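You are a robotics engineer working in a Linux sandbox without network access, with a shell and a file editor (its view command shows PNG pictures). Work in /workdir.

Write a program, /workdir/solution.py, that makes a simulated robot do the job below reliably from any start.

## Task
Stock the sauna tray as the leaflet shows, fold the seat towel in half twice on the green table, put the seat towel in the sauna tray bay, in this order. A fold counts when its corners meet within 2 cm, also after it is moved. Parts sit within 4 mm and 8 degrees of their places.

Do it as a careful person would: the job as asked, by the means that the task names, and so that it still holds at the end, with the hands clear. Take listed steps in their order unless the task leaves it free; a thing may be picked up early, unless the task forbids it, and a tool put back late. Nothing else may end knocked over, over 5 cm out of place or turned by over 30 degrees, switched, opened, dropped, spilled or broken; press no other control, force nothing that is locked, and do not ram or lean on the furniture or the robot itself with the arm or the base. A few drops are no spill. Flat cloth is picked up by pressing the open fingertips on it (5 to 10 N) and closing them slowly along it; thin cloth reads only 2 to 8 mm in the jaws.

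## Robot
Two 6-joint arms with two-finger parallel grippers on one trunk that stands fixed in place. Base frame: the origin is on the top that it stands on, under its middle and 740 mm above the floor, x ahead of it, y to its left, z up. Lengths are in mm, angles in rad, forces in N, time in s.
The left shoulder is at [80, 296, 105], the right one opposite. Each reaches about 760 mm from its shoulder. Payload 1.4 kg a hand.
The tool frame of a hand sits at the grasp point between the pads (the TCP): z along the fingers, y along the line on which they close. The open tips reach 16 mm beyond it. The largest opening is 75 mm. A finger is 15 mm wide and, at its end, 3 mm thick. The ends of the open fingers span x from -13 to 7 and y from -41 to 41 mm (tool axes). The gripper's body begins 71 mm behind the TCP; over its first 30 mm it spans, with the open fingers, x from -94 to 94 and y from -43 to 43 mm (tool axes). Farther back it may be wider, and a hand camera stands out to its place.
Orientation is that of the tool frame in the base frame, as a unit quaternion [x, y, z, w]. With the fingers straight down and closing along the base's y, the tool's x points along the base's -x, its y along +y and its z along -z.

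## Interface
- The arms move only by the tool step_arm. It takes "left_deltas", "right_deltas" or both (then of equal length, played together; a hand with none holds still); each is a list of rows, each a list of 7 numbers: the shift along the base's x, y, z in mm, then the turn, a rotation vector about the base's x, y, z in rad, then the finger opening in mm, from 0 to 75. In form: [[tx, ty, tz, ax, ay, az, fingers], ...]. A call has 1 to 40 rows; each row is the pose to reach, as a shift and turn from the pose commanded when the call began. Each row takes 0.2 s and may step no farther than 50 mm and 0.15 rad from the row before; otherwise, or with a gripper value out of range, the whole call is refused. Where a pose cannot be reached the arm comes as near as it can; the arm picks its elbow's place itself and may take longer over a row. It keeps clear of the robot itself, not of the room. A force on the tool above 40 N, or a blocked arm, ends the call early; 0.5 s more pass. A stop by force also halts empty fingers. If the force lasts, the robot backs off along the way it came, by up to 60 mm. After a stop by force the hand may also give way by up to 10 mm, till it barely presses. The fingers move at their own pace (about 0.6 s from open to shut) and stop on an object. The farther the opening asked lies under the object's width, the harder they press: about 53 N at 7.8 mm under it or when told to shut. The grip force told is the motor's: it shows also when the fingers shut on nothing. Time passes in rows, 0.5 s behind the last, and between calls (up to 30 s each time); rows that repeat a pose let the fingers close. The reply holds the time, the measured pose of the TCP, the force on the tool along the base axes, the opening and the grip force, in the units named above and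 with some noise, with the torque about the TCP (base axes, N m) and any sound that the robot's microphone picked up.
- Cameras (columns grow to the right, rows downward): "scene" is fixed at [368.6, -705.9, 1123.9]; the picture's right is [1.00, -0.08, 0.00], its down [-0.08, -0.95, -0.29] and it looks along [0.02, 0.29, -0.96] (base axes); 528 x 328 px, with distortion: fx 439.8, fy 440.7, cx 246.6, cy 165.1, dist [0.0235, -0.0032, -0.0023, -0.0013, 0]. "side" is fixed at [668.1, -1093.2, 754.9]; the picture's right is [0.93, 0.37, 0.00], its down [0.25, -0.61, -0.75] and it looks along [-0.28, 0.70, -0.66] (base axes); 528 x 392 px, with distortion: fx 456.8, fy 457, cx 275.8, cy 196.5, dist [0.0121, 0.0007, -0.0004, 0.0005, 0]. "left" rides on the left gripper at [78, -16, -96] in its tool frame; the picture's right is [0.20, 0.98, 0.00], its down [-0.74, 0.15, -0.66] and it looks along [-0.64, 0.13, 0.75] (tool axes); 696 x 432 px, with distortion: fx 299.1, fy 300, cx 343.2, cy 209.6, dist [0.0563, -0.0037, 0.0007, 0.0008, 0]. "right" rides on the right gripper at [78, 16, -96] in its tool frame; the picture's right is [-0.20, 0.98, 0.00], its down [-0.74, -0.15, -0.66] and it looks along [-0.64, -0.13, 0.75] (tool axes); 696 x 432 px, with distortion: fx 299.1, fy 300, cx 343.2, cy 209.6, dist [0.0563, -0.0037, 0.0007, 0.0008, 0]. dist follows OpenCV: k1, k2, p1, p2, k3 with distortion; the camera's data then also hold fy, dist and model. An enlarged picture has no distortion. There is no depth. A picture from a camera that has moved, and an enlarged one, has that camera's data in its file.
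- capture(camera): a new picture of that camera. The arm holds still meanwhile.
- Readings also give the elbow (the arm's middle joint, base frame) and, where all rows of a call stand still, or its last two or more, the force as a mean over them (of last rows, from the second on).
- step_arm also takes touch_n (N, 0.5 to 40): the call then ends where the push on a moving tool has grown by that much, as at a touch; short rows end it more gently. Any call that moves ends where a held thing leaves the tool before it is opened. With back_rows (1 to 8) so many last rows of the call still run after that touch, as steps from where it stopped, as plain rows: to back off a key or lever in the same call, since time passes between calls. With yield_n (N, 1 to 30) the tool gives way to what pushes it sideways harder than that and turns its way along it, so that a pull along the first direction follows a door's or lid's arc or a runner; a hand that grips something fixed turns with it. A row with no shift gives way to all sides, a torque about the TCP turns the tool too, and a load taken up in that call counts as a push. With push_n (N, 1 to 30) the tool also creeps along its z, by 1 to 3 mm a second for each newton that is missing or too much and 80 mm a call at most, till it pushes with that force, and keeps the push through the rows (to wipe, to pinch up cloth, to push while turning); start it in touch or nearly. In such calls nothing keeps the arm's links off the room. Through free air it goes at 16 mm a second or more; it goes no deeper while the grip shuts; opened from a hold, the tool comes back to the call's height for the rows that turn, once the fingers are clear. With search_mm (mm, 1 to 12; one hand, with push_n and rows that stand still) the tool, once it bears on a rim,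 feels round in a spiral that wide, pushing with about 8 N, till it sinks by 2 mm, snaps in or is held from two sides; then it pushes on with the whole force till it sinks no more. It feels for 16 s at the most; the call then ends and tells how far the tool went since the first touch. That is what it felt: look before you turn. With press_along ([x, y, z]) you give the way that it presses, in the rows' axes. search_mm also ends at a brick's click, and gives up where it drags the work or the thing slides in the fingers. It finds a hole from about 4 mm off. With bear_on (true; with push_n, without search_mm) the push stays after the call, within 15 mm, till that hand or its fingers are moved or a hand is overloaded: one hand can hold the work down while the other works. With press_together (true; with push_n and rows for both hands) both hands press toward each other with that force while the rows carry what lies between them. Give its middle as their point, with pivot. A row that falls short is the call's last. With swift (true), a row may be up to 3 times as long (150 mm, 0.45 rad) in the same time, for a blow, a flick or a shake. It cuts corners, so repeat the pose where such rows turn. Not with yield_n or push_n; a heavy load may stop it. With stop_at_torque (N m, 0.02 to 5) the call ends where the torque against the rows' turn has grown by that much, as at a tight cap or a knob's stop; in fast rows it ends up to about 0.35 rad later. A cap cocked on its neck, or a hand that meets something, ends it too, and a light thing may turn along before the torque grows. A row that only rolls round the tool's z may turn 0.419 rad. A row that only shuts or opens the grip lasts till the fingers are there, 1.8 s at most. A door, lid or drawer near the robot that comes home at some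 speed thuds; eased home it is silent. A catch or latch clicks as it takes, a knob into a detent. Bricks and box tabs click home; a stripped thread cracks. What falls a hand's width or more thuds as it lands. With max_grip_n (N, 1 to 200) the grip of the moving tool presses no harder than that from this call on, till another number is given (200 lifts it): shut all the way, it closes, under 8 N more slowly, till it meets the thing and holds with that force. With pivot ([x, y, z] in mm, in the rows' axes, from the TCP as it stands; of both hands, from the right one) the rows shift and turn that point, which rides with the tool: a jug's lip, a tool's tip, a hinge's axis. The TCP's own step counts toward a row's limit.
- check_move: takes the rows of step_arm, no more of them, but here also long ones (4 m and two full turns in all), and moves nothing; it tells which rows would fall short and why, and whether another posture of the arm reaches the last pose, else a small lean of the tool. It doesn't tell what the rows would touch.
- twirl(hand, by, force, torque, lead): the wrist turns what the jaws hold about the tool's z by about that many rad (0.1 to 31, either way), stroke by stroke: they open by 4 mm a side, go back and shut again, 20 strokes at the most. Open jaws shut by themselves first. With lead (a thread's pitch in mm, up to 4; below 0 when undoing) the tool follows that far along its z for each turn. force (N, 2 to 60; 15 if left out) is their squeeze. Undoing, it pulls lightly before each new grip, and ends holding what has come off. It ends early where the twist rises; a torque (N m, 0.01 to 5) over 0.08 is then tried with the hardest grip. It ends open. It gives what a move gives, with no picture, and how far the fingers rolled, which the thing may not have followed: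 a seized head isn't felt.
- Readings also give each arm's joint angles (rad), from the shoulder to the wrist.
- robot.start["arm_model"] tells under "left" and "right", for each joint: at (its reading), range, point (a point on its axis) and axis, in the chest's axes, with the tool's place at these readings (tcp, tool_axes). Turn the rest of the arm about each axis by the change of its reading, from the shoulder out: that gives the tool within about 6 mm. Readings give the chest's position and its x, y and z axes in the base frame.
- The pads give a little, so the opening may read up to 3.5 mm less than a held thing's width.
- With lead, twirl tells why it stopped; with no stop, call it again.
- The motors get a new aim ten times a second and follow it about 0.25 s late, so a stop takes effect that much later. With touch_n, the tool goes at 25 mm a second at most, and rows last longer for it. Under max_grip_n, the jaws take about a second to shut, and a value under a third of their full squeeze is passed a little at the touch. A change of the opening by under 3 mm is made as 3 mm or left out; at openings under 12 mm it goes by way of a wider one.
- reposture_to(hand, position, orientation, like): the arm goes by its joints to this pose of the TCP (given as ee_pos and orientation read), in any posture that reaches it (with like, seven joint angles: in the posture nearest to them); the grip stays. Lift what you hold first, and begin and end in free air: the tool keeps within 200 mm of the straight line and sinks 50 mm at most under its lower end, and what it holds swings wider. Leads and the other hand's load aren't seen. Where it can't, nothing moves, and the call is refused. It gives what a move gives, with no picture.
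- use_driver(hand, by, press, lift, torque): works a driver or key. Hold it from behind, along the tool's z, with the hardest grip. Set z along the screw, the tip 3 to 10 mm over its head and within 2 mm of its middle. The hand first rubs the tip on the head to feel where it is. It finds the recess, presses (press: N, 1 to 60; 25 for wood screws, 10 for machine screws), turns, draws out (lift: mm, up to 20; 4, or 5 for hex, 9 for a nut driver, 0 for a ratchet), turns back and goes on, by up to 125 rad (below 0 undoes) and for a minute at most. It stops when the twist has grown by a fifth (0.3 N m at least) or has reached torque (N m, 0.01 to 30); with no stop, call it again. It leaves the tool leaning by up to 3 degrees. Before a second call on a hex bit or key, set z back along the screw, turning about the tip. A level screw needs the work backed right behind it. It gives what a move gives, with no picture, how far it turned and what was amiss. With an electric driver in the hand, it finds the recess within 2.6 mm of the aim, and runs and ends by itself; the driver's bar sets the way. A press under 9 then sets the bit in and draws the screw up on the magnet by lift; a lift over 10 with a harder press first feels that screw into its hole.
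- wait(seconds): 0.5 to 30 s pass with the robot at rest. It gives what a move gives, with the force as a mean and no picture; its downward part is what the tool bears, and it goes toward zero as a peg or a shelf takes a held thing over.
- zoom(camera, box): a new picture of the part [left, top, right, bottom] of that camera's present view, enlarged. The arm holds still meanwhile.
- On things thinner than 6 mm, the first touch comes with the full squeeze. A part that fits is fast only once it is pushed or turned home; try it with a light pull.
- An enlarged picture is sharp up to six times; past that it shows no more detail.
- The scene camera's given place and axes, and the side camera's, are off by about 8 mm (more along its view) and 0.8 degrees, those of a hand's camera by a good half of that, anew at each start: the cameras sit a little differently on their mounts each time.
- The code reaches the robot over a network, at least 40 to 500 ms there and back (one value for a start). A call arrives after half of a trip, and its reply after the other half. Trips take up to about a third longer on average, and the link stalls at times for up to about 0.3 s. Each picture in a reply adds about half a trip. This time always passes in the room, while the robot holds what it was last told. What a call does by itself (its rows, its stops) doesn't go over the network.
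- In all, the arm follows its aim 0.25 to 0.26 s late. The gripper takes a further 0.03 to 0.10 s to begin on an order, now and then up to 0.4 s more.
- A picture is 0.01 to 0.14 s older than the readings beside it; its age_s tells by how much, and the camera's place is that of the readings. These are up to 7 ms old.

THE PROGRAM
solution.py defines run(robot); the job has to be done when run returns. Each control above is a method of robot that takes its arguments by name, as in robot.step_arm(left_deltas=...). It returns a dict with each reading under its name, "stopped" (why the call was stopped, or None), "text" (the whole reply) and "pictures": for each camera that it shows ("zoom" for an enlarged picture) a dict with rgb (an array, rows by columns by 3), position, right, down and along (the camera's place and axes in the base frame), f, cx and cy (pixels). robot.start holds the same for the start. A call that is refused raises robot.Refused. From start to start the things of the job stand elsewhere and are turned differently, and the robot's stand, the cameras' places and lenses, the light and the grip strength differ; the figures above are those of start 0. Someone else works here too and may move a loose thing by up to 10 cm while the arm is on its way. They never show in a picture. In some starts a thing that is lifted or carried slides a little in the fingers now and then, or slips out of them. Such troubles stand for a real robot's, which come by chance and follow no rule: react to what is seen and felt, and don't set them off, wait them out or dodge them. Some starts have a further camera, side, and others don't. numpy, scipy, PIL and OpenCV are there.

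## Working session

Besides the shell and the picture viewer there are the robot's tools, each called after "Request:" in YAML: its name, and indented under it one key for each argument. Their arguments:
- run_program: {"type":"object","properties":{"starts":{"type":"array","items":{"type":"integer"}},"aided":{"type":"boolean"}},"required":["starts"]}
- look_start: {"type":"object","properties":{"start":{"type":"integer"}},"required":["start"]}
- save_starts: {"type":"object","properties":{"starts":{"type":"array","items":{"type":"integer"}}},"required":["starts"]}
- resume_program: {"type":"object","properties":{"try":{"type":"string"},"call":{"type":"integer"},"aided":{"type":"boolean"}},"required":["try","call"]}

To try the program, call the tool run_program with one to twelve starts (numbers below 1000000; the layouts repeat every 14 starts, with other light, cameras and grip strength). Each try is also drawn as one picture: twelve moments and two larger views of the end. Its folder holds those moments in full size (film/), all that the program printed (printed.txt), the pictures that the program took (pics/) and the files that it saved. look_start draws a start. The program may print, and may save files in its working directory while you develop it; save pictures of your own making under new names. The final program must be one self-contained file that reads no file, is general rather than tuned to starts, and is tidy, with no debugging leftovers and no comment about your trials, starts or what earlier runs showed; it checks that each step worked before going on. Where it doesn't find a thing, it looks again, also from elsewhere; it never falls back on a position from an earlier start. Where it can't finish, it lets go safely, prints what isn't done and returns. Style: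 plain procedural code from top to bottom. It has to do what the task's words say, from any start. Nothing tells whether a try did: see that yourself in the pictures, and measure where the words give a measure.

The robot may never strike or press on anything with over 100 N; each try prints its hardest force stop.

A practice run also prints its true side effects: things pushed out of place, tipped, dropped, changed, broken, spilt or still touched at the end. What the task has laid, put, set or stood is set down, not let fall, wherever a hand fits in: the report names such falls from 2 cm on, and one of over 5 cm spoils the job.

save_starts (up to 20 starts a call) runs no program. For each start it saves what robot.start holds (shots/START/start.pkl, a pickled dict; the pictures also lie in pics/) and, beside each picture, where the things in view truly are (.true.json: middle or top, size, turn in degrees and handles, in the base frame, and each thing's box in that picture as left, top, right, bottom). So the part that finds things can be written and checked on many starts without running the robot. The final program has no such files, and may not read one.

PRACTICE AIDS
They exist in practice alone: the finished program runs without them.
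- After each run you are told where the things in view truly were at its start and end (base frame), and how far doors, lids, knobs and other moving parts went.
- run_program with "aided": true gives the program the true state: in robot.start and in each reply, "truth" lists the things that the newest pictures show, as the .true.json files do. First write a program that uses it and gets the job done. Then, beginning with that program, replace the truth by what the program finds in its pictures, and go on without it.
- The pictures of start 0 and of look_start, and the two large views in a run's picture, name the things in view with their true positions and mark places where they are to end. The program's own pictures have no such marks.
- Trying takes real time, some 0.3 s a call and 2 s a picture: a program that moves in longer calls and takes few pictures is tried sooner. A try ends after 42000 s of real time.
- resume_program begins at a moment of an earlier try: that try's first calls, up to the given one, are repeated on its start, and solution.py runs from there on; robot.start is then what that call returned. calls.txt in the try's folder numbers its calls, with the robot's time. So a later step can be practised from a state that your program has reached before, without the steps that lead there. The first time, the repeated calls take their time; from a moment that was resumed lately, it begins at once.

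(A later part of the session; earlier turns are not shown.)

```bash
cd /workdir && cat dev/src/60_survey.py
```

```text
# ---------------------------------------------------------------- finding things

PARKED = {"right": np.array([-2.3, -0.2, 1.4, 1.0, 1.57, 0.0]), "left": np.array([0.75, -0.85, 1.8, 1.3, 1.57, 0.0])}
HEADINGS = np.arange(24) * np.pi / 12


def level(pose):
    """The pose set upright on the table."""
    return shift(pose[0, 3], pose[1, 3], 0) @ turn(2, heading(pose[:3, 0]))


def middle_of(thing, pose):
    return apply(pose, np.array([[0, 0, thing.size[2] / 2]]))[..., 0, :]


def around(thing, pose, margin):
    """The corners of a box that encloses the thing with a margin."""
    return apply(pose, grid([-1, 1], [-1, 1], [-1, 1]) * (thing.size / 2 + margin) + [0, 0, thing.size[2] / 2])


def resting_doubt(thing, pose, sideways, yaw):
    return doubt_about(pose, shift(*middle_of(thing, pose)), (sideways, sideways, 0.8), (0.006, 0.006, yaw))


def distinct(thing, poses, scores, spacing, count):
    """The best few of the poses that differ from one another by the spacing or more."""
    poses, chosen = poses[np.argsort(-scores)], []
    while len(poses) and len(chosen) < count:
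        chosen.append(poses[0])
        poses = poses[norm(around(thing, poses, 0) - around(thing, poses[0], 0), axis=2).max(1) > spacing]
    return chosen


def merit(found):
    return found.colour + found.share


def hide_parts(job, view, behind=None):
    """Mask the known parts, or only those that stand nearer to the camera than the given pose."""
    covered = SimpleNamespace(**vars(view))
    covered.hidden = view.hidden.copy()
    for name, pose in job.poses.items():
        if behind is None or norm((pose - view.pose)[:2, 3]) < norm((behind - view.pose)[:2, 3]) - 1:
            for piece in PARTS[name].pieces:
                hide(covered, apply(pose, piece))
    return covered


def find_tray(job):
    """The tray's pose as the scene camera sees it."""
    view = look(job, "scene")
    centre = unproject(view, cv2.minMaxLoc(cv2.GaussianBlur(likeness(view, "tray"), (0, 0), 20))[3], 0)
    x, y, yaw = grid(np.arange(-75, 76, 15), np.arange(-75, 76, 15), HEADINGS).T
    poses = shift(centre[0] + x, centre[1] + y, 0) @ turn(2, yaw)
    pose = poses[colour_scores(view, TRAY, poses, 3).argmax()]
    view = hide_parts(job, look(job, "scene", around(TRAY, pose, 40)))
    found = locate(view, TRAY, pose, doubt_about(pose, view.pose, 6, 0.012) + resting_doubt(TRAY, pose, 12, 0.08))
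    if found.share < 0.55:
        raise Trouble("the tray is not to be seen")
    return found.pose


def note_room(job, view):
    """Add what the view shows of the table's top and of the wall at its edge."""
    green = cv2.morphologyEx(np.uint8((likeness(view, "table") > 0.6) & (view.hidden == 0)), cv2.MORPH_OPEN, np.ones((7, 7)))
    wall = cv2.morphologyEx(np.uint8(likeness(view, "wall") > 0.7) & np.uint8(view.colour[..., 0] > 0.68), cv2.MORPH_OPEN, np.ones((3, 3)))
    pixels = np.argwhere(green - cv2.erode(green, None))[:, ::-1]
    points = unproject(view, pixels, 0)[:, :2]
    close = (norm(points, axis=1) < 1300) & (norm(points - view.pose[:2, 3], axis=1) < 2.5 * view.pose[2, 3])
    walled = cv2.dilate(wall, np.ones((15, 15)))[pixels[:, 1], pixels[:, 0]] > 0
    job.table = cv2.convexHull(np.vstack([job.table, points[close]]).astype(np.float32))[:, 0]
    job.wall_foot = np.vstack([job.wall_foot, points[close & walled & (norm(points, axis=1) < 850)]])
    if len(job.wall_foot) > 30:
        foot = np.unique(np.round(job.wall_foot / 5), axis=0) * 5
        a, b = foot[np.random.default_rng(0).integers(len(foot), size=(2, 200))]
        across = unit(b - a + 0.1)[:, ::-1] * [1, -1]
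        near = abs(foot @ across.T - (a * across).sum(1)) < 10
        dx, dy, x, y = cv2.fitLine(np.float32(foot[near[:, near.sum(0).argmax()]]), cv2.DIST_L2, 0, 0.01, 0.01)[:, 0]
        along = np.array([dx, dy]) * np.sign(dx * y - dy * x)
        job.fixtures["wall"] = solid(shift(x, y, -100) @ turn(2, heading(along)) @ shift(0, 200, 0), (4000, 400, 2000))


def on_table(job, points):
    """How far inside the table's known top the points lie."""
    outward = unit(np.roll(job.table, -1, 0) - job.table)[:, ::-1] * [1, -1]
    return ((job.table * outward).sum(1) - points[..., :2] @ outward.T).min(-1)


def find_leaflet(job, view):
    x, y, yaw = grid(np.arange(-200, 1100, 30), np.arange(-900, 900, 30), HEADINGS).T
    poses = shift(x, y, 0) @ turn(2, yaw) @ turn(0, LEAFLET_LEAN)
    white = sample(cv2.blur(likeness(view, "paper"), (25, 25)), project(view, middle_of(LEAFLET, poses))[:, None])[:, 0]
    facing = (unit(poses[:, :2, 3] - job.tray[:2, 3]) * unit(poses[:, :2, 1])).sum(1)
    poses = poses[(white > 0.3) & (on_table(job, middle_of(LEAFLET, poses)) > 0) & (facing > 0.3)]
    found = max((locate(view, LEAFLET, pose, resting_doubt(LEAFLET, pose, 15, 0.1))
                 for pose in distinct(LEAFLET, poses, colour_scores(view, LEAFLET, poses, 2), 60, 4)), key=merit, default=None)
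    if not found or found.colour < 0.3:
        raise Trouble("the leaflet is not to be seen")
    job.leaflet = found.pose
    job.fixtures["leaflet"] = solid(found.pose @ shift(0, 40, -30), LEAFLET.size + [0, 80, 30])


def stances(part):
    """The ways in which a part can stand or lie with its middle over the origin."""
    lying = [turn(0, np.pi / 2) @ turn(2, k * np.pi / 2) for k in range(1 if part.round else 4 // len(part.turns))]
    poses = [turn(2, HEADINGS[:24 // len(part.turns)])]
    for T in lying:
        poses.append(shift(0, 0, abs(T[2, :3]) @ part.size / 2) @ turn(2, HEADINGS) @ T @ shift(0, 0, -part.size[2] / 2))
    return np.vstack(poses)


def candidates(job, view, name, places):
    """Likely poses of a part at some of these places, and their scores; upright ones on open table are favoured."""
    part = PARTS[name]
    places = np.c_[places[:, :2], ground(job, places)]
    others = [part_solid(other, pose) for other, pose in job.poses.items() if other != name] + list(job.fixtures.values())
    places = places[distance(np.c_[places + [0, 0, 9], np.zeros(len(places))][:, None], others) > 8]
    alike = np.max([likeness(view, list(COLOURS)[int(i)]) for i in set(part.skin[:, 7])], 0) * (1 - view.hidden)
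    poses = (shift(*places.T)[:, None] @ stances(part)).reshape(-1, 4, 4)
    poses = poses[sample(cv2.blur(alike, (3, 3)), project(view, middle_of(part, poses))[:, None])[:, 0] > 0.4]
    poses = poses[np.argsort(-colour_scores(view, part, poses, 8))[:1200]]
    openness = cv2.blur(np.float32(view.bare | view.bay), (int(min(130 * view.scale, 200)),) * 2)
    favour = 0.3 * sample(openness, project(view, middle_of(part, poses))[:, None])[:, 0] + 0.05 * (poses[:, 2, 2] > 0.5)
    return poses, colour_scores(view, part, poses) + favour


def places_round(point, reach, step):
    offsets = np.arange(-reach, reach + 1, step)
    return grid(point[0] + offsets, point[1] + offsets, [0])


def find_near(job, view, name, point, reach):
    """The best sighting of a part within reach of a point, or None."""
    part = PARTS[name]
    poses, scores = candidates(job, view, name, places_round(point, reach, 4 if reach < 30 else 8))
    sightings = [locate(view, part, pose, resting_doubt(part, pose, 3, 0.12)) for pose in distinct(part, poses, scores, 12, 4)]
    return max(sightings, key=merit, default=None)


def standing(job, part, found):
    """A sighting's merit; less on the block, whose pockets look like parts."""
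    return merit(found) - 0.2 * (ground(job, middle_of(part, found.pose)) > TRAY_FLOOR)


def glimpses(job, views, name):
    """The few poses of a part that are most worth a closer look. Each view comes with the places that it shows."""
    part, sightings = PARTS[name], []
    poses, scores = map(np.concatenate, zip(*[candidates(job, view, name, spots) for view, spots in views]))
    for pose in distinct(part, poses, scores, 0.7 * part.size[2], 24):
        view = min(views, key=lambda each: norm(each[1] - middle_of(part, pose), axis=1).min())[0]
        sightings.append(locate(hide_parts(job, view, pose), part, pose, resting_doubt(part, pose, 5, 0.15)))
    scores = np.array([standing(job, part, found) - 0.006 * rank for rank, found in enumerate(sightings)])
    return distinct(part, np.array([found.pose for found in sightings]), scores, 1.2 * part.size[2], min((scores > 0.55).sum(), 3))


def find_parts(job, camera, least=1.03):
    """Look all over the table for the parts whose places are not known; a sighting with less than the least merit may be kept as a hint."""
    places = places_round((400, -200), 650, 8)
    places = places[(on_table(job, places) > 0) & (norm(places - arm_foot("right"), axis=1) < 720)]
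    whole = hide_parts(job, look(job, camera))
    eye = whole.pose[:3, 3]
    places = places[norm(places - eye, axis=1) < 2.2 * eye[2]]
    pixels = project(whole, places[:, None] + [[0, 0, 20], [0, 0, 40]])
    busy = sample(likeness(whole, "table") + whole.hidden, pixels, 1).min(1) < 0.3
    busy &= distance(np.c_[places + [0, 0, 20], np.zeros(len(places))][:, None], list(job.fixtures.values())) > 0
    tile_size = whole.size / (4.5 if camera == "scene" else 2)
    tiles, views = np.floor(pixels[:, 0] / tile_size), []
    for tile in np.unique(tiles[busy], axis=0):
        if (tiles[busy] == tile).all(1).sum() > 3:
            spots, rays = places[(tiles == tile).all(1)], unproject(whole, (tile + grid([-0.3, 1.3], [-0.3, 1.3])) * tile_size, 20) - eye
            view = look(job, camera, eye + unit(rays) * norm(spots.mean(0) - eye))
            hide(view, around(LEAFLET, job.leaflet, 5))
            views.append((view, spots))
    for name in reversed(PARTS):
        part, best, best_score = PARTS[name], None, 0
        for glimpse in [] if name in job.poses or not views else glimpses(job, views, name):
            close = hide_parts(job, look(job, camera, around(part, glimpse, 30)), glimpse)
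            found = find_near(job, close, name, middle_of(part, glimpse), 16)
            if found and standing(job, part, found) > best_score:
                best, best_score = found.pose, standing(job, part, found)
            if best_score > 1.28:
                break
        if best_score > least:
            job.poses[name] = best
        elif best_score > 0.72:
            job.hints.append(middle_of(part, best))


def cloth_pixels(view, usable, scale):
    """The pixels that are clearly neither table nor shadow, grown to the sharpest edge round them."""
    red, blue, light = cv2.split(view.colour)
    table = view.bare
    nearby = cv2.blur(np.float32(np.dstack([light * table * usable, table * usable])), (int(60 * scale) + 9,) * 2)
    light = light - np.minimum(nearby[..., 0] / (nearby[..., 1] + 0.02), 0)
    warmth = red + blue + 0.3 * np.minimum(light, 0)
    shadow = (warmth < 0.1) & (blue - red < 0.2) & (light < -0.3)
    cloth = ~table & (view.rgb.min(2) < 235) & ((warmth > 0.2) & (light > -0.4) | (blue - red > 0.28))
    seeds = np.int32(cv2.erode(np.uint8(table | shadow | ~usable), None) + 2 * cv2.erode(np.uint8(cloth & usable), None))
    labels = cv2.watershed(np.uint8(np.clip(view.colour * [200, 200, 90] + [90, 90, 160], 0, 255)), seeds)
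    return (labels != 1) & usable


def towel_mask(job, view):
    """The pixels of the towel, the patch on the table that has the most beige and blue in it; and those where it could be hidden."""
    view, scale = hide_parts(job, view), view.lens[0, 0] / view.pose[2, 3]
    hide(view, around(TRAY, job.tray, 3))
    for thing in (job.fixtures["leaflet"], job.fixtures["trunk"]):
        hide(view, apply(inv(thing.inverse), grid([-1, 1], [-1, 1], [-1, 1]) * (thing.half + 5)))
    for hand in SIDE:
        hide(view, arm_foot(hand) * [1, 1, 0] + grid([-42, 42], [-108, 108], [0, 12]))
    ground = unproject(view, np.dstack(np.meshgrid(*map(np.arange, view.size)))[::4, ::4], 0)
    usable = (cv2.resize(np.float32(on_table(job, ground)), view.hidden.shape[::-1]) > 0) & (view.hidden == 0)
    labels = patches(cloth_pixels(view, usable, scale), 2 * int(1.5 * scale) + 3)
    red, blue, light = view.colour[labels > 0].T
    beige = np.bincount(labels[labels > 0], (abs(red - blue - 0.22) < 0.2) | (light > 0.45), 1)
    stripes = np.bincount(labels[labels > 0], np.clip((blue - red) / 0.3, 0, 1) * ((light < 0.3) | (blue - red > 0.25)), 1)
    if (beige * stripes).max() < (20 * scale) ** 4:
        raise Trouble("the towel is not to be seen")
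    disc = cv2.getStructuringElement(cv2.MORPH_ELLIPSE, (2 * int(12 * scale) + 1,) * 2)
    cloth = cv2.morphologyEx(np.uint8(labels == (beige * stripes).argmax()), cv2.MORPH_CLOSE, disc)
    return cv2.fillPoly(cloth, cv2.findContours(cloth, cv2.RETR_EXTERNAL, cv2.CHAIN_APPROX_NONE)[0], 1), np.uint8(~usable)


def view_towel(job):
    """The scene camera's view, enlarged on the towel."""
    view = look(job, "scene")
    points = unproject(view, np.argwhere(towel_mask(job, view)[0])[:, ::-1], 0)
    return look(job, "scene", grid(*zip(points.min(0) - [50, 50, 0], points.max(0) + [50, 50, 0])))


def find_towel(job):
    """The towel as a solid."""
    view = view_towel(job)
    (x, y), size, degrees = cv2.minAreaRect(np.float32(unproject(view, np.argwhere(towel_mask(job, view)[0])[:, ::-1], 20)[:, :2]))
    return solid(shift(x, y, 0) @ turn(2, np.radians(degrees)), (size[0] - 15, size[1] - 15, 50), min(size) / 2 - 8)


def find_mount(job, hand):
    """Learn how a hand's camera sits on its mount from where it sees the open fingers."""
    set_fingers(job, hand, 75)
    view = make_view(job.robot.capture(camera=hand)["pictures"][hand])
    view.pose, tool = job.arms[hand].mount, np.eye(4)
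    doubt = doubt_about(tool, view.pose, (4, 4, 9), 0.008)
    seen, _, share = fit_edges(view, FINGERS, match_edges(view, FINGERS, tool, np.linalg.cholesky(doubt)), tool, doubt, 4)
    if share < 0.6:
        raise Trouble(f"the {hand} camera does not show its fingers")
    job.arms[hand].mount = inv(seen) @ view.pose


def fit_arm(job, sightings):
    """Fit the right arm's errors, and the tray's place, to the hand camera's sightings of the tray."""
    q, seen, weights = (np.array(column) for column in zip(*sightings))
    arm, spread = job.arms["right"], np.r_[ERROR_SPREAD, 15, 15, 0.015]

    def misfit(x):
        arm.errors, (dx, dy, yaw) = np.split(x * spread, [15])
        tray = job.tray @ shift(dx, dy, 0) @ turn(2, yaw)
        off = (weights @ to_vector(inv(tray) @ true_links(job, "right", q)[3] @ mount(job, "right") @ seen)[..., None])[..., 0]
        return np.r_[(off / (1 + (off ** 2).sum(1, keepdims=True) / 20) ** 0.25).ravel(), x]

    result = least_squares(misfit, np.zeros(18))
    good = norm(misfit(result.x)[:-18].reshape(-1, 6), axis=1) < 4.5
    dx, dy, yaw = (result.x * spread)[15:]
    return job.tray @ shift(dx, dy, 0) @ turn(2, yaw), good.sum()


def tour(job, hand, postures, count):
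    """Stop in turn at so many of the postures, as unlike each other as can be."""
    chosen = [nearest(postures, joints_now(job, hand))]
    while len(chosen) < count:
        chosen.append(postures[norm(postures[:, None] - chosen, axis=2).min(1).argmax()])
    while chosen:
        travel(job, hand, chosen.pop(norm(chosen - joints_now(job, hand), axis=1).argmin()), 75)
        yield joints_now(job, hand)


def calibrate(job):
    """Learn where the right hand truly is by looking at the tray from many sides. Gives the tray's pose that fits best."""
    sightings, tray, good = [], job.tray, 0
    for q in tour(job, "right", viewpoints(job, "right", apply(job.tray, np.array([[0, -50, 30]]))[0], 280, 420), 9):
        view = hide_parts(job, look(job, "right", around(TRAY, tray, 60)))
        found = locate(view, TRAY, tray, doubt_about(tray, view.pose, *((12, 0.055) if good < 4 else (6, 0.015))))
        if found.share > 0.55:
            doubt = 4 * inv(found.information + 1e-6 * np.eye(6)) + doubt_about(tray, view.pose, 0.7, 0.002)
            sightings.append((q, inv(view.pose) @ found.pose, inv(np.linalg.cholesky(doubt))))
            tray, good = fit_arm(job, sightings)
    if good < 6:
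        raise Trouble("the right camera's views of the tray do not agree")
    return tray


def landmarks(view):
    """The rays, in the camera's frame, of the picture's distinctive points, and what each looks like."""
    free = 1 - cv2.dilate(view.hidden, np.ones((25, 25)))
    keys, looks = cv2.SIFT_create(contrastThreshold=0.015).detectAndCompute(np.uint8(view.rgb.mean(2)), free)
    if len(keys) < 2:
        return np.zeros((2, 3)), np.zeros((2, 128))
    flat = (np.array([key.pt for key in keys]) - view.lens[:2, 2]) / view.lens.diagonal()[:2]
    return unit(np.c_[flat, np.ones(len(flat))]), np.sqrt(looks / looks.sum(1, keepdims=True))


def match_arms(job, shots):
    """Fit the left arm's errors so that rays to the same landmark meet. A shot is a hand, its joints and landmarks."""
    pairs = []
    for i, j in zip(*np.triu_indices(len(shots), 1)):
        (rays, looks), (other_rays, other_looks) = shots[i][2], shots[j][2]
        unlike = 2 - 2 * looks @ other_looks.T
        best, (first, second) = unlike.argmin(1), np.sort(unlike, 1)[:, :2].T
        sure = (first < 0.6 * second) & (unlike.argmin(0)[best] == np.arange(len(best)))
        pairs.append(np.c_[np.tile([i, j], (len(best), 1)), rays, other_rays[best]][sure])
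    pairs, right = np.vstack(pairs), job.arms["right"].errors
    which, rays = pairs[:, :2].astype(int), pairs[:, 2:].reshape(-1, 2, 3, 1)

    def misses(x):
        job.arms["left"].errors, job.arms["right"].errors = x[:15] * ERROR_SPREAD, right + 0.15 * x[15:] * ERROR_SPREAD
        cameras = np.array([true_links(job, hand, q)[3] @ mount(job, hand) for hand, q, _ in shots])[which]
        turned = (cameras[..., :3, :3] @ rays)[..., 0]
        normals = np.cross(unit(np.diff(cameras[..., :3, 3], axis=1)), turned)
        return (normals[:, 0] * turned[:, 1]).sum(1) / np.sqrt((normals ** 2).sum((1, 2)) + 1e-3)

    def misfit(x, scale):
        off = misses(x) / scale
        return np.r_[np.sign(off) * np.sqrt(np.log1p(off ** 2) / 2), x]

    x = np.zeros(30)
    for scale in (0.05, 0.015, 0.004):
        x = least_squares(misfit, x, args=(scale,), max_nfev=15).x
    across = np.array([hand for hand, *_ in shots])[which]
    agreeing = (abs(misses(x)) < 0.006)[across[:, 0] != across[:, 1]]
    return agreeing.sum() > max(80, 0.4 * len(agreeing))


def calibrate_left(job, point):
    """Learn where the left hand truly is from what both cameras see round a point."""
    shots = []
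    for reach in (380, 450):
        for hand, count in (("right", 4), ("left", 7)):
            for q in tour(job, hand, viewpoints(job, hand, point, reach - 100, reach + 100, point[None]), count):
                shots.append((hand, q, landmarks(look(job, hand))))
            park(job, hand)
        if match_arms(job, shots):
            return
    raise Trouble("the two hand cameras do not agree")


def shift_world(job, change):
    """Correct all that the scene camera has found by the same small move."""
    job.tray, job.leaflet, job.scene_pose = change @ [job.tray, job.leaflet, job.scene_pose]
    job.poses = {name: change @ pose for name, pose in job.poses.items()}
    job.table, job.wall_foot = (points @ change[:2, :2].T + change[:2, 3] for points in (job.table, job.wall_foot))
    for name, thing in dict(job.fixtures, towel=job.towel).items():
        if name in ("wall", "leaflet", "towel"):
            thing.inverse = np.float32(thing.inverse @ inv(change))


def survey(job):
    """Find tray, room and parts with the scene camera; the tray then serves to correct that camera's pose."""
    job.poses, job.arms["right"].errors = {}, np.zeros(15)
    seen = find_tray(job)
    job.tray = level(seen)
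    job.scene_pose = job.tray @ inv(seen) @ job.scene_pose
    job.table, job.wall_foot = np.zeros((0, 2)), np.zeros((0, 2))
    view = look(job, "scene")
    note_room(job, view)
    find_leaflet(job, view)
    find_parts(job, "scene")
    job.towel = find_towel(job)


def begin(robot):
    job = SimpleNamespace(robot=robot, reading=robot.start, arms={}, cameras={}, poses={}, fixtures={},
                          stocked=[], barred=[], hints=[], load=None, tray=None, towel=None, folds=0, rng=np.random.default_rng(0))
    for camera in ("scene", *SIDE):
        job.cameras[camera] = make_view(robot.capture(camera=camera)["pictures"][camera])
    job.scene_pose = job.cameras["scene"].pose
    for hand in SIDE:
        given = inv(links(hand, joints_now(job, hand))[3]) @ job.cameras[hand].pose
        job.arms[hand] = SimpleNamespace(errors=np.zeros(15), mount=given, opening=75.0, sheets=1)
        job.fixtures[hand + " foot"] = solid(shift(*arm_foot(hand)[:2], 0), (72, 230, 68))
    job.fixtures.update(trunk=solid(np.eye(4), (120, 120, 110), 30), mast=solid(np.eye(4), (60, 60, 2000), 30))
    return job


def rise(job, hand):
    """Lift the hand straight out of the things on the table, tipping it forward to reach that high."""
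    tool = tool_now(job, hand)
    outward = turn(2, heading(tool[:3, 3] - arm_foot(hand)))
    lifted = outward @ turn(1, -0.9) @ inv(outward) @ tool
    lifted[:3, 3] = tool[:3, 3] + [0, 0, 150]
    follow(job, {hand: straight(job, hand, lifted)})
```

```bash
cd /workdir && cat dev/src/70_grasps.py dev/src/40_arms.py; cat dev/t110.py dev/t111.py
```

```text
# ---------------------------------------------------------------- choosing grasps

PICK_PLAY, RELEASE_PLAY = 16, 12


def grasps_of(name):
    """The ways to take a part: tool poses in its frame, the widths between the pads, and how much each is worth."""
    part = PARTS[name]
    top = part.size[2] - (32 if part.round else 8)
    sides = np.arange(1 if part.round else 4 // len(part.turns)) * np.pi / 2
    side, tilt, height, offset = grid(sides, np.radians(np.arange(-180, 180, 6)), np.arange(top, 10, -8), [-1, 0, 1]).T
    across = abs(np.sin(side)) > 0.5
    width, face = np.where(across, *part.size[:2]), np.where(across, *part.size[1::-1])
    wide = (face > 38) & (not part.round)
    tools = turn(2, side) @ shift(offset * np.where(wide, face / 2 - 11, 20.5 - face / 2), 0, height) @ turn(1, -tilt) @ DOWN
    body = moved(tools, np.vstack(hand_spheres("right", 0)[4:]))
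    fits = (distance(body, [part_solid(name, np.eye(4))]) > 10) & ((offset == 0) | wide | (offset * np.sin(tilt) < -0.6))
    worth = -2.0 * across - 1.5 * abs(offset) - 0.06 * abs(height - 0.6 * part.size[2])
    return SimpleNamespace(tool=tools[fits], width=width[fits], worth=worth[fits])


def some(grasps, chosen):
    return SimpleNamespace(**{key: values[chosen] for key, values in vars(grasps).items()})


def backed_off(tool, length):
    return tool @ shift(0, 0, -np.asarray(length))


def raised(tool, height):
    """The right tool's pose so much higher; close to the arm's foot, also further from that."""
    outward = (tool[..., :3, 3] - arm_foot("right")) * [1, 1, 0]
    way = unit(outward) * np.clip(1.5 - norm(outward, axis=-1, keepdims=True) / 100, 0, 0.5) + [0, 0, 1]
    return shift(*np.moveaxis(height * way, -1, 0)) @ tool


def rate_grasps(job, name, grasps, poses, play_room, solids):
    """For each pose of the part and each grasp, the best tool pose and a score for the room that it has.

    The hand has to come along its fingers, open by play_room, and rise or sink with the part.
    """
    tools = poses[:, None, None] @ turn(2, PARTS[name].turns)[:, None] @ grasps.tool
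    q = joints_for(job, "right", tools)
    scores = np.full(tools.shape[:3], -np.inf)
    at = np.nonzero((joint_room(q) > 0.06) & (q[..., 1] > -0.8) & (abs(q[..., 4] - np.pi / 2) < 1.25) & (tools[..., 2, 2] < 0.15))
    room = np.full(len(at[0]), 16.0)
    for back, up in ((0, 0), (0, 38), (55, 0), (28, 0), (0, 19)):
        for width in set(grasps.width):
            i = np.nonzero((room > 0) & (grasps.width[at[2]] == width))[0]
            if len(i):
                way = joints_for(job, "right", raised(backed_off(tools[at][i], back), up))
                room[i] = np.minimum(room[i], clearance(job, "right", way, min(width + play_room * (up == 0), 75), solids))
    strain = 3 * abs(q[at][:, 4] - np.pi / 2) + 0.7 * abs(q[at][:, 5])
    strain += 4 * (joint_room(joints_for(job, "right", raised(tools[at], 65))) < 0)
    scores[at] = np.where(room > 3, room - strain, -np.inf)
    best = scores.argmax(1)[:, None]
    return np.take_along_axis(tools, best[..., None, None], 1)[:, 0], np.take_along_axis(scores, best, 1)[:, 0]


def rate_picks(job, name, grasps, *ignored):
    tools, scores = rate_grasps(job, name, grasps, job.poses[name][None], PICK_PLAY, solids_but(job, name, *ignored))
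    lever = norm((tools[0, :, :3, 3] - middle_of(PARTS[name], job.poses[name]))[:, :2], axis=1)
    q = joints_for(job, "right", tools[0])
    failed = sum(abs(q - barred).max(1) < 0.2 for barred in job.barred)
    return tools[0], scores[0] - 0.05 * lever - 6 * failed


def rate_insertions(job, name, grasps, *ignored):
    """Like rate_grasps, for the pocket; the hand camera has to see the part's foot."""
    tools, scores = rate_grasps(job, name, grasps, pocket_pose(job, name)[None], RELEASE_PLAY, solids_but(job, name, *ignored))
    foot = inv(grasps.tool @ mount(job, "right"))[:, :3, 3]
    slope = foot[:, 1] / np.maximum(foot[:, 2], 1)
    tilt = np.arccos(np.clip(-grasps.tool[:, 2, 2], -1, 1))
    return tools[0], np.where((slope > -0.55) & (slope < -0.1), scores[0] - 2 * tilt, -np.inf)


def both(a, b):
    """The score of two things that both have to go well."""
    return 0.8 * np.minimum(a, b) + 0.2 * np.maximum(a, b)


def best_few(scores, count):
    return np.argsort(-scores)[:min(count, np.isfinite(scores).sum())]


def flattened(job, name, pose):
    """The nearest pose in which the part rests squarely on what is under it."""
    part = PARTS[name]
    axis = abs(pose[2, :3]).argmax()
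    up = np.eye(3)[axis] * np.sign(pose[2, axis]) if axis == 2 or not part.round else unit(pose[2, :3] * [1, 1, 0])
    rest = to_pose(np.r_[0, 0, 0, Rotation.align_vectors([0, 0, 1], pose[:3, :3] @ up)[0].as_rotvec()]) @ pose
    middle = middle_of(part, pose)
    rest[:3, 3] += [*middle[:2], ground(job, middle) + part.size[axis] / 2] - middle_of(part, rest)
    return rest


def free_spots(job, name, stance, shunned):
    """Some poses on the open table or in the bay, well away from the shunned solids, where the part can be set down."""
    part = PARTS[name]
    places = places_round(arm_foot("right"), 570, 15)
    places[:, 2] = ground(job, places)
    within = abs(norm(places[:, :2] - arm_foot("right")[:2], axis=1) - 355) < 215
    places = places[within & (on_table(job, places) > 70) & (places[:, 2] <= TRAY_FLOOR) & (places[:, 0] > 50)]
    stance = shift(*-middle_of(part, stance) * [1, 1, 0] - [0, 0, apply(stance, part.pieces[0])[:, 2].min()]) @ stance
    poses = shift(*job.rng.choice(places, 2500).T) @ turn(2, job.rng.uniform(0, 2 * np.pi, 2500)) @ stance
    skin = moved(poses, np.c_[part.skin[::9, :3], np.zeros(len(part.skin[::9]))])
    return poses[(distance(skin, solids_but(job, name)) > 25) & (distance(skin, shunned) > 110)][:400]


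def rate_relays(job, name, grasps, takers, onward, spots):
    """For each of the takers, where best to set the part down for a grasp that has a good onward score."""
    tools, scores = np.zeros_like(grasps.tool), np.full(len(onward), -np.inf)
    seconds, solids = best_few(onward, 12), solids_but(job, name)
    if len(seconds) and len(takers) and len(spots):
        again = both(rate_grasps(job, name, some(grasps, seconds), spots, PICK_PLAY, solids)[1], onward[seconds]).max(1)
        kept = np.argsort(-again)[:6000 // len(takers)]
        sets, set_scores = rate_grasps(job, name, some(grasps, takers), spots[kept], PICK_PLAY, solids)
        total = both(set_scores + grasps.worth[takers], again[kept, None]) - 1 - 4 * (spots[kept, :1, 3] < 60)
        tools[takers], scores[takers] = sets[total.argmax(0), np.arange(len(takers))], total.max(0)
    return tools, scores


def plan_move(job, name, shunned=(), held=None):
    """The grasp and tool poses that take a part to its pocket, or else to a spot where it can be taken better.

    With solids to shun, the part is only to be moved out of their way. With held, the grasp is already made.
    """
    grasps = grasps_of(name)
    if held is None:
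        pose = job.poses[name]
        picks, pick_scores = rate_picks(job, name, grasps)
    else:
        pose = tool_now(job, "right") @ held
        grasps.tool[0], grasps.width[0], grasps.worth[0] = inv(held), round(gap(job, "right")) + 2, 0
        picks, pick_scores = pose @ grasps.tool, np.where(np.arange(len(grasps.tool)), -np.inf, 10)
    places, direct = rate_insertions(job, name, grasps)
    direct, takers = direct + grasps.worth, best_few(pick_scores + grasps.worth, 40)
    options = [] if shunned else [(places, direct, True)]
    for stage in range(4):
        if options and max(both(pick_scores, scores).max() for _, scores, _ in options) > min(6, direct.max() - 2) - 2 * stage:
            break
        upright = free_spots(job, name, np.eye(4), shunned)
        if stage % 2 == 0 or pose[2, 2] > 0.9:
            options.append((*rate_relays(job, name, grasps, takers, direct, upright), False))
        else:
            lying = flattened(job, name, pose)
            tools = shift(0, 0, -ground(job, lying[:3, 3])) @ lying @ turn(2, PARTS[name].turns)[:, None] @ grasps.tool
            from_above = np.nonzero(((tools[..., 2, 2] < -0.6) & (tools[..., 2, 3] > 15)).any(0) & (grasps.tool[:, 2, 2] < 0.1))[0]
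            standing = rate_relays(job, name, grasps, job.rng.permutation(from_above)[:80], direct, upright)[1]
            options.append((*rate_relays(job, name, grasps, takers, standing, free_spots(job, name, lying, shunned)), False))
    places, scores, pocket = max(options, key=lambda option: both(pick_scores, option[1]).max())
    i = both(pick_scores, scores).argmax()
    return SimpleNamespace(name=name, score=both(pick_scores, scores)[i], grasp=grasps.tool[i], width=grasps.width[i],
                           pick=picks[i], rest=places[i] @ inv(grasps.tool[i]), pocket=pocket)


def plan_step(job, name):
    """The next move towards stocking a part: its own, or that of a neighbour that leaves the arm no room."""
    grasps = grasps_of(name)
    loose = [other for other in job.poses if other != name and other not in job.stocked]
    for rate, least in ((rate_insertions, 0), (rate_picks, 2)):
        now = rate(job, name, grasps)[1].max()
        enough = min(rate(job, name, grasps, *loose)[1].max() - 1, 7) if now < least else now
        if enough > now + 2:
            in_the_way = set(loose)
            for other in loose:
                if rate(job, name, grasps, *in_the_way - {other})[1].max() > enough:
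                    in_the_way.remove(other)
            for other in sorted(in_the_way):
                aside = plan_move(job, other, [part_solid(each, job.poses[each]) for each in (name, other)])
                if aside.score > now:
                    return aside
    plan = plan_move(job, name)
    if not np.isfinite(plan.score):
        raise Trouble(f"the hand has no way to take the {name}")
    return plan


# ---------------------------------------------------------------- the real arms and their cameras

class Trouble(Exception):
    """A step did not work."""


# An arm's errors: offsets of its six joints, a shift of its foot, and a shift and turn of its camera about the fingers.
ERROR_SPREAD = np.repeat([0.012, 0.04, 4, 0.6, 0.005], 3)
MID_POSTURE = np.array([-0.2, 0.07, 1.73, 1.34, 1.57, -0.2])


def foot_shift(hand, errors):
    """The foot's shift, reckoned so that the joints' offsets leave the tool in place in the middle of its reach."""
    drift = links(hand, MID_POSTURE + errors[:6])[3] - links(hand, MID_POSTURE)[3]
    return shift(*errors[6:9] - drift[:3, 3])


def true_links(job, hand, q):
    errors = job.arms[hand].errors
    return foot_shift(hand, errors) @ np.array(links(hand, q + errors[:6]))


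def joints_for(job, hand, T):
    """The joint readings at which the tool truly has this pose."""
    errors = job.arms[hand].errors
    return inverse_kinematics(hand, inv(foot_shift(hand, errors)) @ T) - errors[:6]


def joints_now(job, hand):
    return np.delete(job.reading[hand + "_joint angles"], 2)


def tool_now(job, hand):
    return true_links(job, hand, joints_now(job, hand))[3]


def mount(job, hand):
    return to_pose(job.arms[hand].errors[9:]) @ job.arms[hand].mount


def gap(job, hand):
    return job.reading[hand + "_finger_gap"]


def holding(job):
    """Whether the right hand's opening still fits the part that it took."""
    return job.load is not None and job.load.width - 6 < gap(job, "right") < job.load.width + 3


def body_now(job, hand):
    """The convex pieces of an arm as it stands."""
    *arm, tool = true_links(job, hand, joints_now(job, hand))
    pieces = [moved(T, balls) for T, balls in zip(arm, LINK_SPHERES)] + [moved(shift(*arm_foot(hand)), FOOT_SPHERES)]
    return [moved(tool, balls) for balls in hand_spheres(hand, gap(job, hand))] + pieces


def play(job, paths, openings=None, **options):
    """Run paths of joint readings, one row for each posture. Gives why they were stopped, if they were."""
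    count = len(next(iter(paths.values())))
    for first in range(0, count, 20):
        rows = {}
        for hand, path in paths.items():
            start, poses = links(hand, joints_now(job, hand))[3], links(hand, path[first:first + 20])[3]
            fingers = np.broadcast_to((openings or {}).get(hand, job.arms[hand].opening), count)[first:first + 20]
            rows[hand] = np.c_[poses[:, :3, 3] - start[:3, 3], to_vector(poses @ inv(start))[:, 3:], fingers]
            job.arms[hand].opening = fingers[-1]
        lead = int(max(max(norm(row[0, :3]) / 48, norm(row[0, 3:6]) / 0.14) for row in rows.values()))
        ramp = np.c_[np.outer(np.arange(1, lead + 1) / (lead + 1), np.ones(6)), np.ones(lead)]
        deltas = {hand + "_deltas": np.vstack([ramp * row[0], row]).tolist() for hand, row in rows.items()}
        try:
            job.reading = job.robot.step_arm(**deltas, **options)
        except job.robot.Refused as refusal:
            raise Trouble(f"the robot refused a move ({refusal})") from None
        if job.load and not holding(job):
            raise Trouble(f"the {job.load.name} slipped in the fingers")
        if job.reading["stopped"]:
            return job.reading["stopped"]
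    return None


def paced(paths, step):
    """The paths in as many even rows as it takes for no tool to go faster than step in a row."""
    length = 0
    for hand, path in paths.items():
        poses = links(hand, path)[3]
        moves = to_vector(inv(poses[:-1]) @ poses[1:])
        turns = np.maximum(norm(moves[:, 3:], axis=1), 0.7 * abs(np.diff(path, axis=0)).max(1))
        length = np.maximum(length, np.maximum(norm(moves[:, :3], axis=1), 320 * turns) + 1e-6)
    along = np.r_[0, np.cumsum(length)]
    at = np.linspace(0, along[-1], int(along[-1] / step) + 2)[1:]
    return {hand: np.stack([np.interp(at, along, joint) for joint in path.T], 1) for hand, path in paths.items()}


def reachable(job, hand, poses):
    """The joint path through these tool poses."""
    path = joints_for(job, hand, poses)
    if np.maximum(joint_room(path), joint_room(path + [0, 0, 0.2, 0, 0, 0])).min() < -0.02:
        raise Trouble(f"the {hand} hand can't reach along its way")
    return path


def straight(job, hand, *goals):
    """The joint path that takes the tool along straight lines through these poses."""
    corners = [tool_now(job, hand), *goals]
    return reachable(job, hand, np.vstack([blend(a, b, 12) for a, b in zip(corners, corners[1:])]))


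def follow(job, paths, step=30, openings=None):
    """Go along joint paths on which nothing should be met."""
    stopped = play(job, paced(paths, step), openings)
    if stopped:
        raise Trouble(f"the arm {stopped.split(';')[0]}")
    for hand, path in paths.items():
        if norm((true_links(job, hand, path[-1])[3] - tool_now(job, hand))[:3, 3]) > 30:
            raise Trouble(f"the {hand} arm fell short of its goal")


def settle(job, hand, goal, tolerance=0.8, tries=4):
    """Make up for the joints' friction till the tool stands at the goal."""
    for _ in range(tries):
        error = to_vector(inv(goal) @ tool_now(job, hand))
        if max(norm(error[:3]), 80 * norm(error[3:])) < tolerance:
            break
        follow(job, {hand: straight(job, hand, goal)}, 15)


def set_fingers(job, hand, openings, **options):
    openings = np.atleast_1d(openings)
    return play(job, {hand: np.tile(joints_now(job, hand), (len(openings), 1))}, {hand: openings}, **options)


def look(job, camera, points=None):
    """A view from a camera, enlarged on the points if there are any, with its true pose and the robot masked out."""
    whole = job.cameras[camera]
    if points is None:
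        view = make_view(job.robot.capture(camera=camera)["pictures"][camera], whole.green, 0.13)
    else:
        whole.pose = job.scene_pose if camera == "scene" else tool_now(job, camera) @ mount(job, camera)
        pixels = np.clip(project(whole, points), 0, whole.size)
        half = whole.size / 2 * np.clip((np.ptp(pixels, axis=0) / whole.size).max(), 1 / 6, 1)
        middle = np.clip((pixels.min(0) + pixels.max(0)) / 2, half, whole.size - half)
        box = np.clip(np.r_[middle - half, middle + half], 0, np.tile(whole.size, 2)).tolist()
        view = make_view(job.robot.zoom(camera=camera, box=box)["pictures"]["zoom"], whole.green, 0.13)
    view.pose = job.scene_pose if camera == "scene" else tool_now(job, camera) @ mount(job, camera)
    if points is not None:
        view.scale = view.lens[0, 0] / norm(np.mean(points, 0) - view.pose[:3, 3])
    directions = unit(grid(*[(-1, 0, 1)] * 3))
    for hand in SIDE:
        pieces = body_now(job, hand)
        for balls in pieces[:5] if hand == camera else pieces:
            margin = 1.5 if hand == camera else 10
            hide(view, (balls[:, None, :3] + (balls[:, None, 3:] + margin) * directions).reshape(-1, 3))
    if job.tray is not None:
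        view.bay = bay_pixels(view, job.tray)
    return view
exec(open('/workdir/dev/load.py').read())
S=pickle.load(open('/workdir/tmp/held.pkl','rb')); last=None; out=[]
S=[s for s in S if s['run']>='066']
for s in S:
    if s['run']!=last: R=Replay(s['run']); last=s['run']
    v=R.view(s['n']); part=PARTS[s['name']]; tool=s['tool']; v.scale=v.lens[0,0]/130
    down=unit(s['down']*[1,0,1]); side=np.cross(down,[0,1,0])
    g=np.vstack([grid(np.arange(-4,4.1,1),np.arange(-4,4.1,1),[-0.03,0,0.03]),grid(np.arange(7,57,1.5),[0],np.arange(-0.35,0.36,0.025))])
    g=g[np.argsort(norm(g*[1,1,50],axis=1))]
    poses=tool@shift(*(g[:,:1]*down+g[:,1:2]*side).T)@turn(1,g[:,2])@s['held']
    rows=outline(v,part,poses[0]); ends=rows[abs(rows[:,3:]@s['held'][1,:3])>0.6]
    px=project(v,apply(poses[0],ends[:,:3])); up=px[:,1]<project(v,middle_of(part,poses[0])[None])[0,1]
    e=[edge_scores(v,ends[m],poses,1.5) if m.any() else np.zeros(len(poses)) for m in (up,~up)]
    out.append(dict(s,g=g,e=np.array(e),col=colour_scores(v,part,poses,2),all=edge_scores(v,rows,poses,1.5),mid=middle_of(part,inv(tool)@poses)-middle_of(part,s['held'])))
pickle.dump(out,open('/workdir/tmp/held2.pkl','wb'))
import pickle,numpy as np
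from numpy.linalg import norm
S=pickle.load(open('/workdir/tmp/held2.pkl','rb'))
slid=np.array([norm(s['err'][[0,2]])>11 and s['err']@s['down']>9 for s in S]); still=np.array([norm(s['err'][[0,2]])<7 for s in S]); print(slid.sum(),still.sum())
for w in [(1,1,0,0),(1,1,1,0),(1,1,2,0),(1,1,4,0),(1,2,2,0),(1,2,4,0),(0.5,1,2,1),(0,0,1,1),(1,2,4,2),(1,3,4,0)]:
    gain=[];er=[]
    for s in S:
        sc=(w[0]*s['e'][0]+w[1]*s['e'][1]+w[2]*s['col']+w[3]*s['all'])/sum(w); m=s['g'][:,0]>5
        gain.append(sc[m].max()-sc[~m].max()); er.append(norm((s['mid'][np.where(m,sc,-9).argmax()]-s['err'])[[0,2]]))
    gain=np.array(gain); print(w,'still',np.percentile(gain[still],[50,90,97,99]).round(3),'slid',np.sort(gain[slid])[:10].round(3),'err',np.percentile(np.array(er)[slid],[50,85]).round())
```

```bash
cd /workdir; ls runs/070_start154; cat dev/src/20_things.py
```

```text
calls.txt
film
film.png
log.txt
pics
printed.txt
rec.pkl
solution.py


# ---------------------------------------------------------------- the things

# Colours relative to the table's green: log(red / green), log(blue / green), log(brightness).
COLOURS = {
    "table": (0.0, 0.0, 0.0),
    "brown glass": (0.5, -0.14, -0.5),
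    "black": (0.27, 0.17, -0.65),
    "white": (0.14, 0.23, 0.6),
    "label": (0.17, 0.13, 0.45),
    "blue": (-0.29, 0.67, 0.1),
    "green": (-0.31, -0.33, -0.2),
    "yellow": (0.32, -0.84, 0.17),
    "orange": (0.5, -0.74, -0.16),
    "brown cap": (0.59, -0.23, -0.25),
    "soap": (0.32, 0.09, -0.72),
    "wood": (0.26, -0.04, 0.48),
    "bristle": (0.2, 0.03, 0.22),
    "pink": (0.82, 0.42, 0.33),
    "stone": (0.16, 0.19, 0.14),
    "insert": (0.35, 0.1, -0.38),
    "tray": (0.49, -0.16, 0.05),
    "paper": (0.15, 0.22, 0.7),
    "wall": (0.82, 0.09, -0.3),
}
ROUGH = {"stone": True, "bristle": True, "wood": False}
PALE = ("white", "label", "wood", "bristle", "stone", "paper")
GREY = np.array([0.15, 0.22], np.float32)
COLOUR_INDEX = {name: i for i, name in enumerate(COLOURS)}


def rounded_box(size, radius):
    """Vertices of an upright box with rounded edges."""
    size = np.array(size, float)
    directions = unit(grid([0, 0.5, 1], [0, 0.5, 1], [0, 0.5, 1])[1:])
    corner = size / 2 - radius + radius * directions
    return np.vstack([corner * sign for sign in grid([-1, 1], [-1, 1], [-1, 1])]) + [0, 0, size[2] / 2]


def rings(profile, count=48):
    """Vertices of a solid of revolution, from its (radius, height) pairs."""
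    angle = np.arange(count) * 2 * np.pi / count
    return np.vstack([np.c_[r * np.cos(angle), r * np.sin(angle), np.full(count, z)] for r, z in profile])


def box_skin(size, paint, step):
    """Rows of point, normal, area and colour that cover an upright box."""
    rows = []
    for axis in range(3):
        counts = [1 if i == axis else max(2, round(size[i] / step)) for i in range(3)]
        face = grid(*[(np.arange(n) + 0.5) / n - 0.5 for n in counts]) * size + [0, 0, size[2] / 2]
        area = np.prod(size) / size[axis] / len(face)
        for normal in (np.eye(3)[axis], -np.eye(3)[axis]):
            rows += [[*p, *normal, area, COLOUR_INDEX[paint(*p)]] for p in face + normal * size[axis] / 2]
    return np.array(rows)


def box_thing(size, radius, paint, step, **more):
    return SimpleNamespace(size=np.array(size, float), round=False, pieces=[rounded_box(size, radius)], edges=None,
                           skin=box_skin(size, paint, step), **more)


def box_part(size, radius, paint, pocket, turns):
    """A box-shaped part; turns are the headings in its pocket that look the same."""
    return box_thing(size, radius, paint, 7, pocket=pocket, turns=np.array(turns))


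def bottle_part(width, height, body, cap, pocket):
    r, neck, shoulder, label = width / 2, height - 16.0, height - 28.0, (height - 72.0, height - 42.0)
    bands = [(0, 0, r, 0, body), (r, 0, r, label[0], body), (r, label[0], r, label[1], "label"),
             (r, label[1], r, shoulder, body), (r, shoulder, 10, neck, body),
             (10, neck, 10, height, cap), (10, height, 0, height, cap)]
    rows = []
    for r0, z0, r1, z1, colour in bands:
        length = np.hypot(r1 - r0, z1 - z0)
        count = int(np.ceil(length / 10))
        for share, angle in grid((np.arange(count) + 0.5) / count, np.arange(10) * np.pi / 5):
            radius, out = r0 + share * (r1 - r0), np.array([np.cos(angle), np.sin(angle)])
            rows.append([*radius * out, z0 + share * (z1 - z0), *out * (z1 - z0) / length, (r0 - r1) / length,
                         radius * np.pi / 5 * length / count, COLOUR_INDEX[colour]])
    pieces = [rings([(r - 1, 0), (r, 1), (r, shoulder), (10, neck)]), rings([(10, neck), (10, height)])]
    return SimpleNamespace(size=np.array([width, width, height], float), round=True, pieces=pieces, edges=None,
                           skin=np.array(rows), pocket=pocket, turns=np.arange(24) * np.pi / 12)


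def timer_paint(x, y, z):
    if y > -8.9 or abs(x) > 5 or not 42 < z < 123:
        return "wood"
    return "pink" if z < 77 else "white"


# The parts in the order of the leaflet's steps, each with its pocket in the tray's frame.
PARTS = {
    "pumice stone": box_part((42, 20, 75), 5, lambda x, y, z: "stone", (-95.6, -87), (0, np.pi)),
    "nail brush": box_part((34, 24, 85), 2, lambda x, y, z: "wood" if y > 0 else "bristle", (-32.3, -87), (0,)),
    "soap": box_part((50, 24, 70), 4, lambda x, y, z: "soap", (92.3, -87), (0, np.pi)),
    "sand timer": box_part((30, 18, 130), 2, timer_paint, (26, -87), (0,)),
    "tar bottle": bottle_part(38, 113, "brown glass", "black", (98.5, -147)),
    "birch bottle": bottle_part(29, 98, "green", "yellow", (33, -147)),
    "honey bottle": bottle_part(41, 80, "orange", "brown cap", (-30.3, -147)),
    "lotion bottle": bottle_part(34, 103, "white", "blue", (-96.5, -147)),
}
PARTS["nail brush"].pieces = [rounded_box((34, 12, 85), 3) + [0, 6, 0], rounded_box((29.5, 12, 81), 1) + [0, -6, 2]]

# The tray's frame: origin under its middle, y from the pockets towards the bay.
TRAY_SIZE, TRAY_FLOOR, BAY_SIZE, BAY_MIDDLE = (270.0, 360.0, 30.0), 5.0, (256.0, 235.0), (0.0, 55.5)


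def edge_line(start, end, step):
    """Rows of point and direction along a straight edge."""
    start, end = np.array(start, float), np.array(end, float)
    count = max(2, int(norm(end - start) / step))
    share = (np.arange(count)[:, None] + 0.5) / count
    return np.c_[start + share * (end - start), np.tile(unit(end - start), (count, 1))]


def edge_rectangle(x, y, z, width, depth, step):
    corners = np.array([[-1, -1, 0], [1, -1, 0], [1, 1, 0], [-1, 1, 0]]) * [width / 2, depth / 2, 0] + [x, y, z]
    return np.vstack([edge_line(corners[i - 1], corners[i], step) for i in range(4)])


def tray_edges():
    """The tray's rim and the mouths of its pockets, which are 2 mm wider than their parts."""
    width, depth, top = TRAY_SIZE
    rows = [edge_rectangle(0, 0, top, width, depth, 8), edge_rectangle(*BAY_MIDDLE, top, *BAY_SIZE, 8)]
    for part in PARTS.values():
        if part.round:
            mouth = rings([(part.size[0] / 2 + 1, 0)], 28)
            rows.append(np.c_[mouth + [*part.pocket, top], np.cross([0, 0, 1], unit(mouth))])
        else:
            rows.append(edge_rectangle(*part.pocket, top, *part.size[:2] + 2, 4))
    return np.vstack(rows)


TRAY = box_thing(TRAY_SIZE, 0, lambda x, y, z: "insert" if y < -62 else "tray", 25)
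TRAY.edges = tray_edges()
LEAFLET, LEAFLET_LEAN = box_thing((420, 2, 297), 0, lambda x, y, z: "paper", 35), -0.47

# The outline of the open fingers as their hand's camera sees it, in the tool frame: for each, two lines from root to tip.
FINGER_LINES = np.array([[(-35.5, 37.7, -24), (-18, 37.7, 2.2), (-5.8, 37.7, 16)], [(9.4, 56, -46), (7.4, 44.3, -13), (6.4, 39.9, 16)]])
FINGERS = SimpleNamespace(edges=np.vstack([edge_line(*line[i:i + 2] * [1, side, 1], 3) for line, i, side in product(FINGER_LINES, (0, 1), (-1, 1))]))
```

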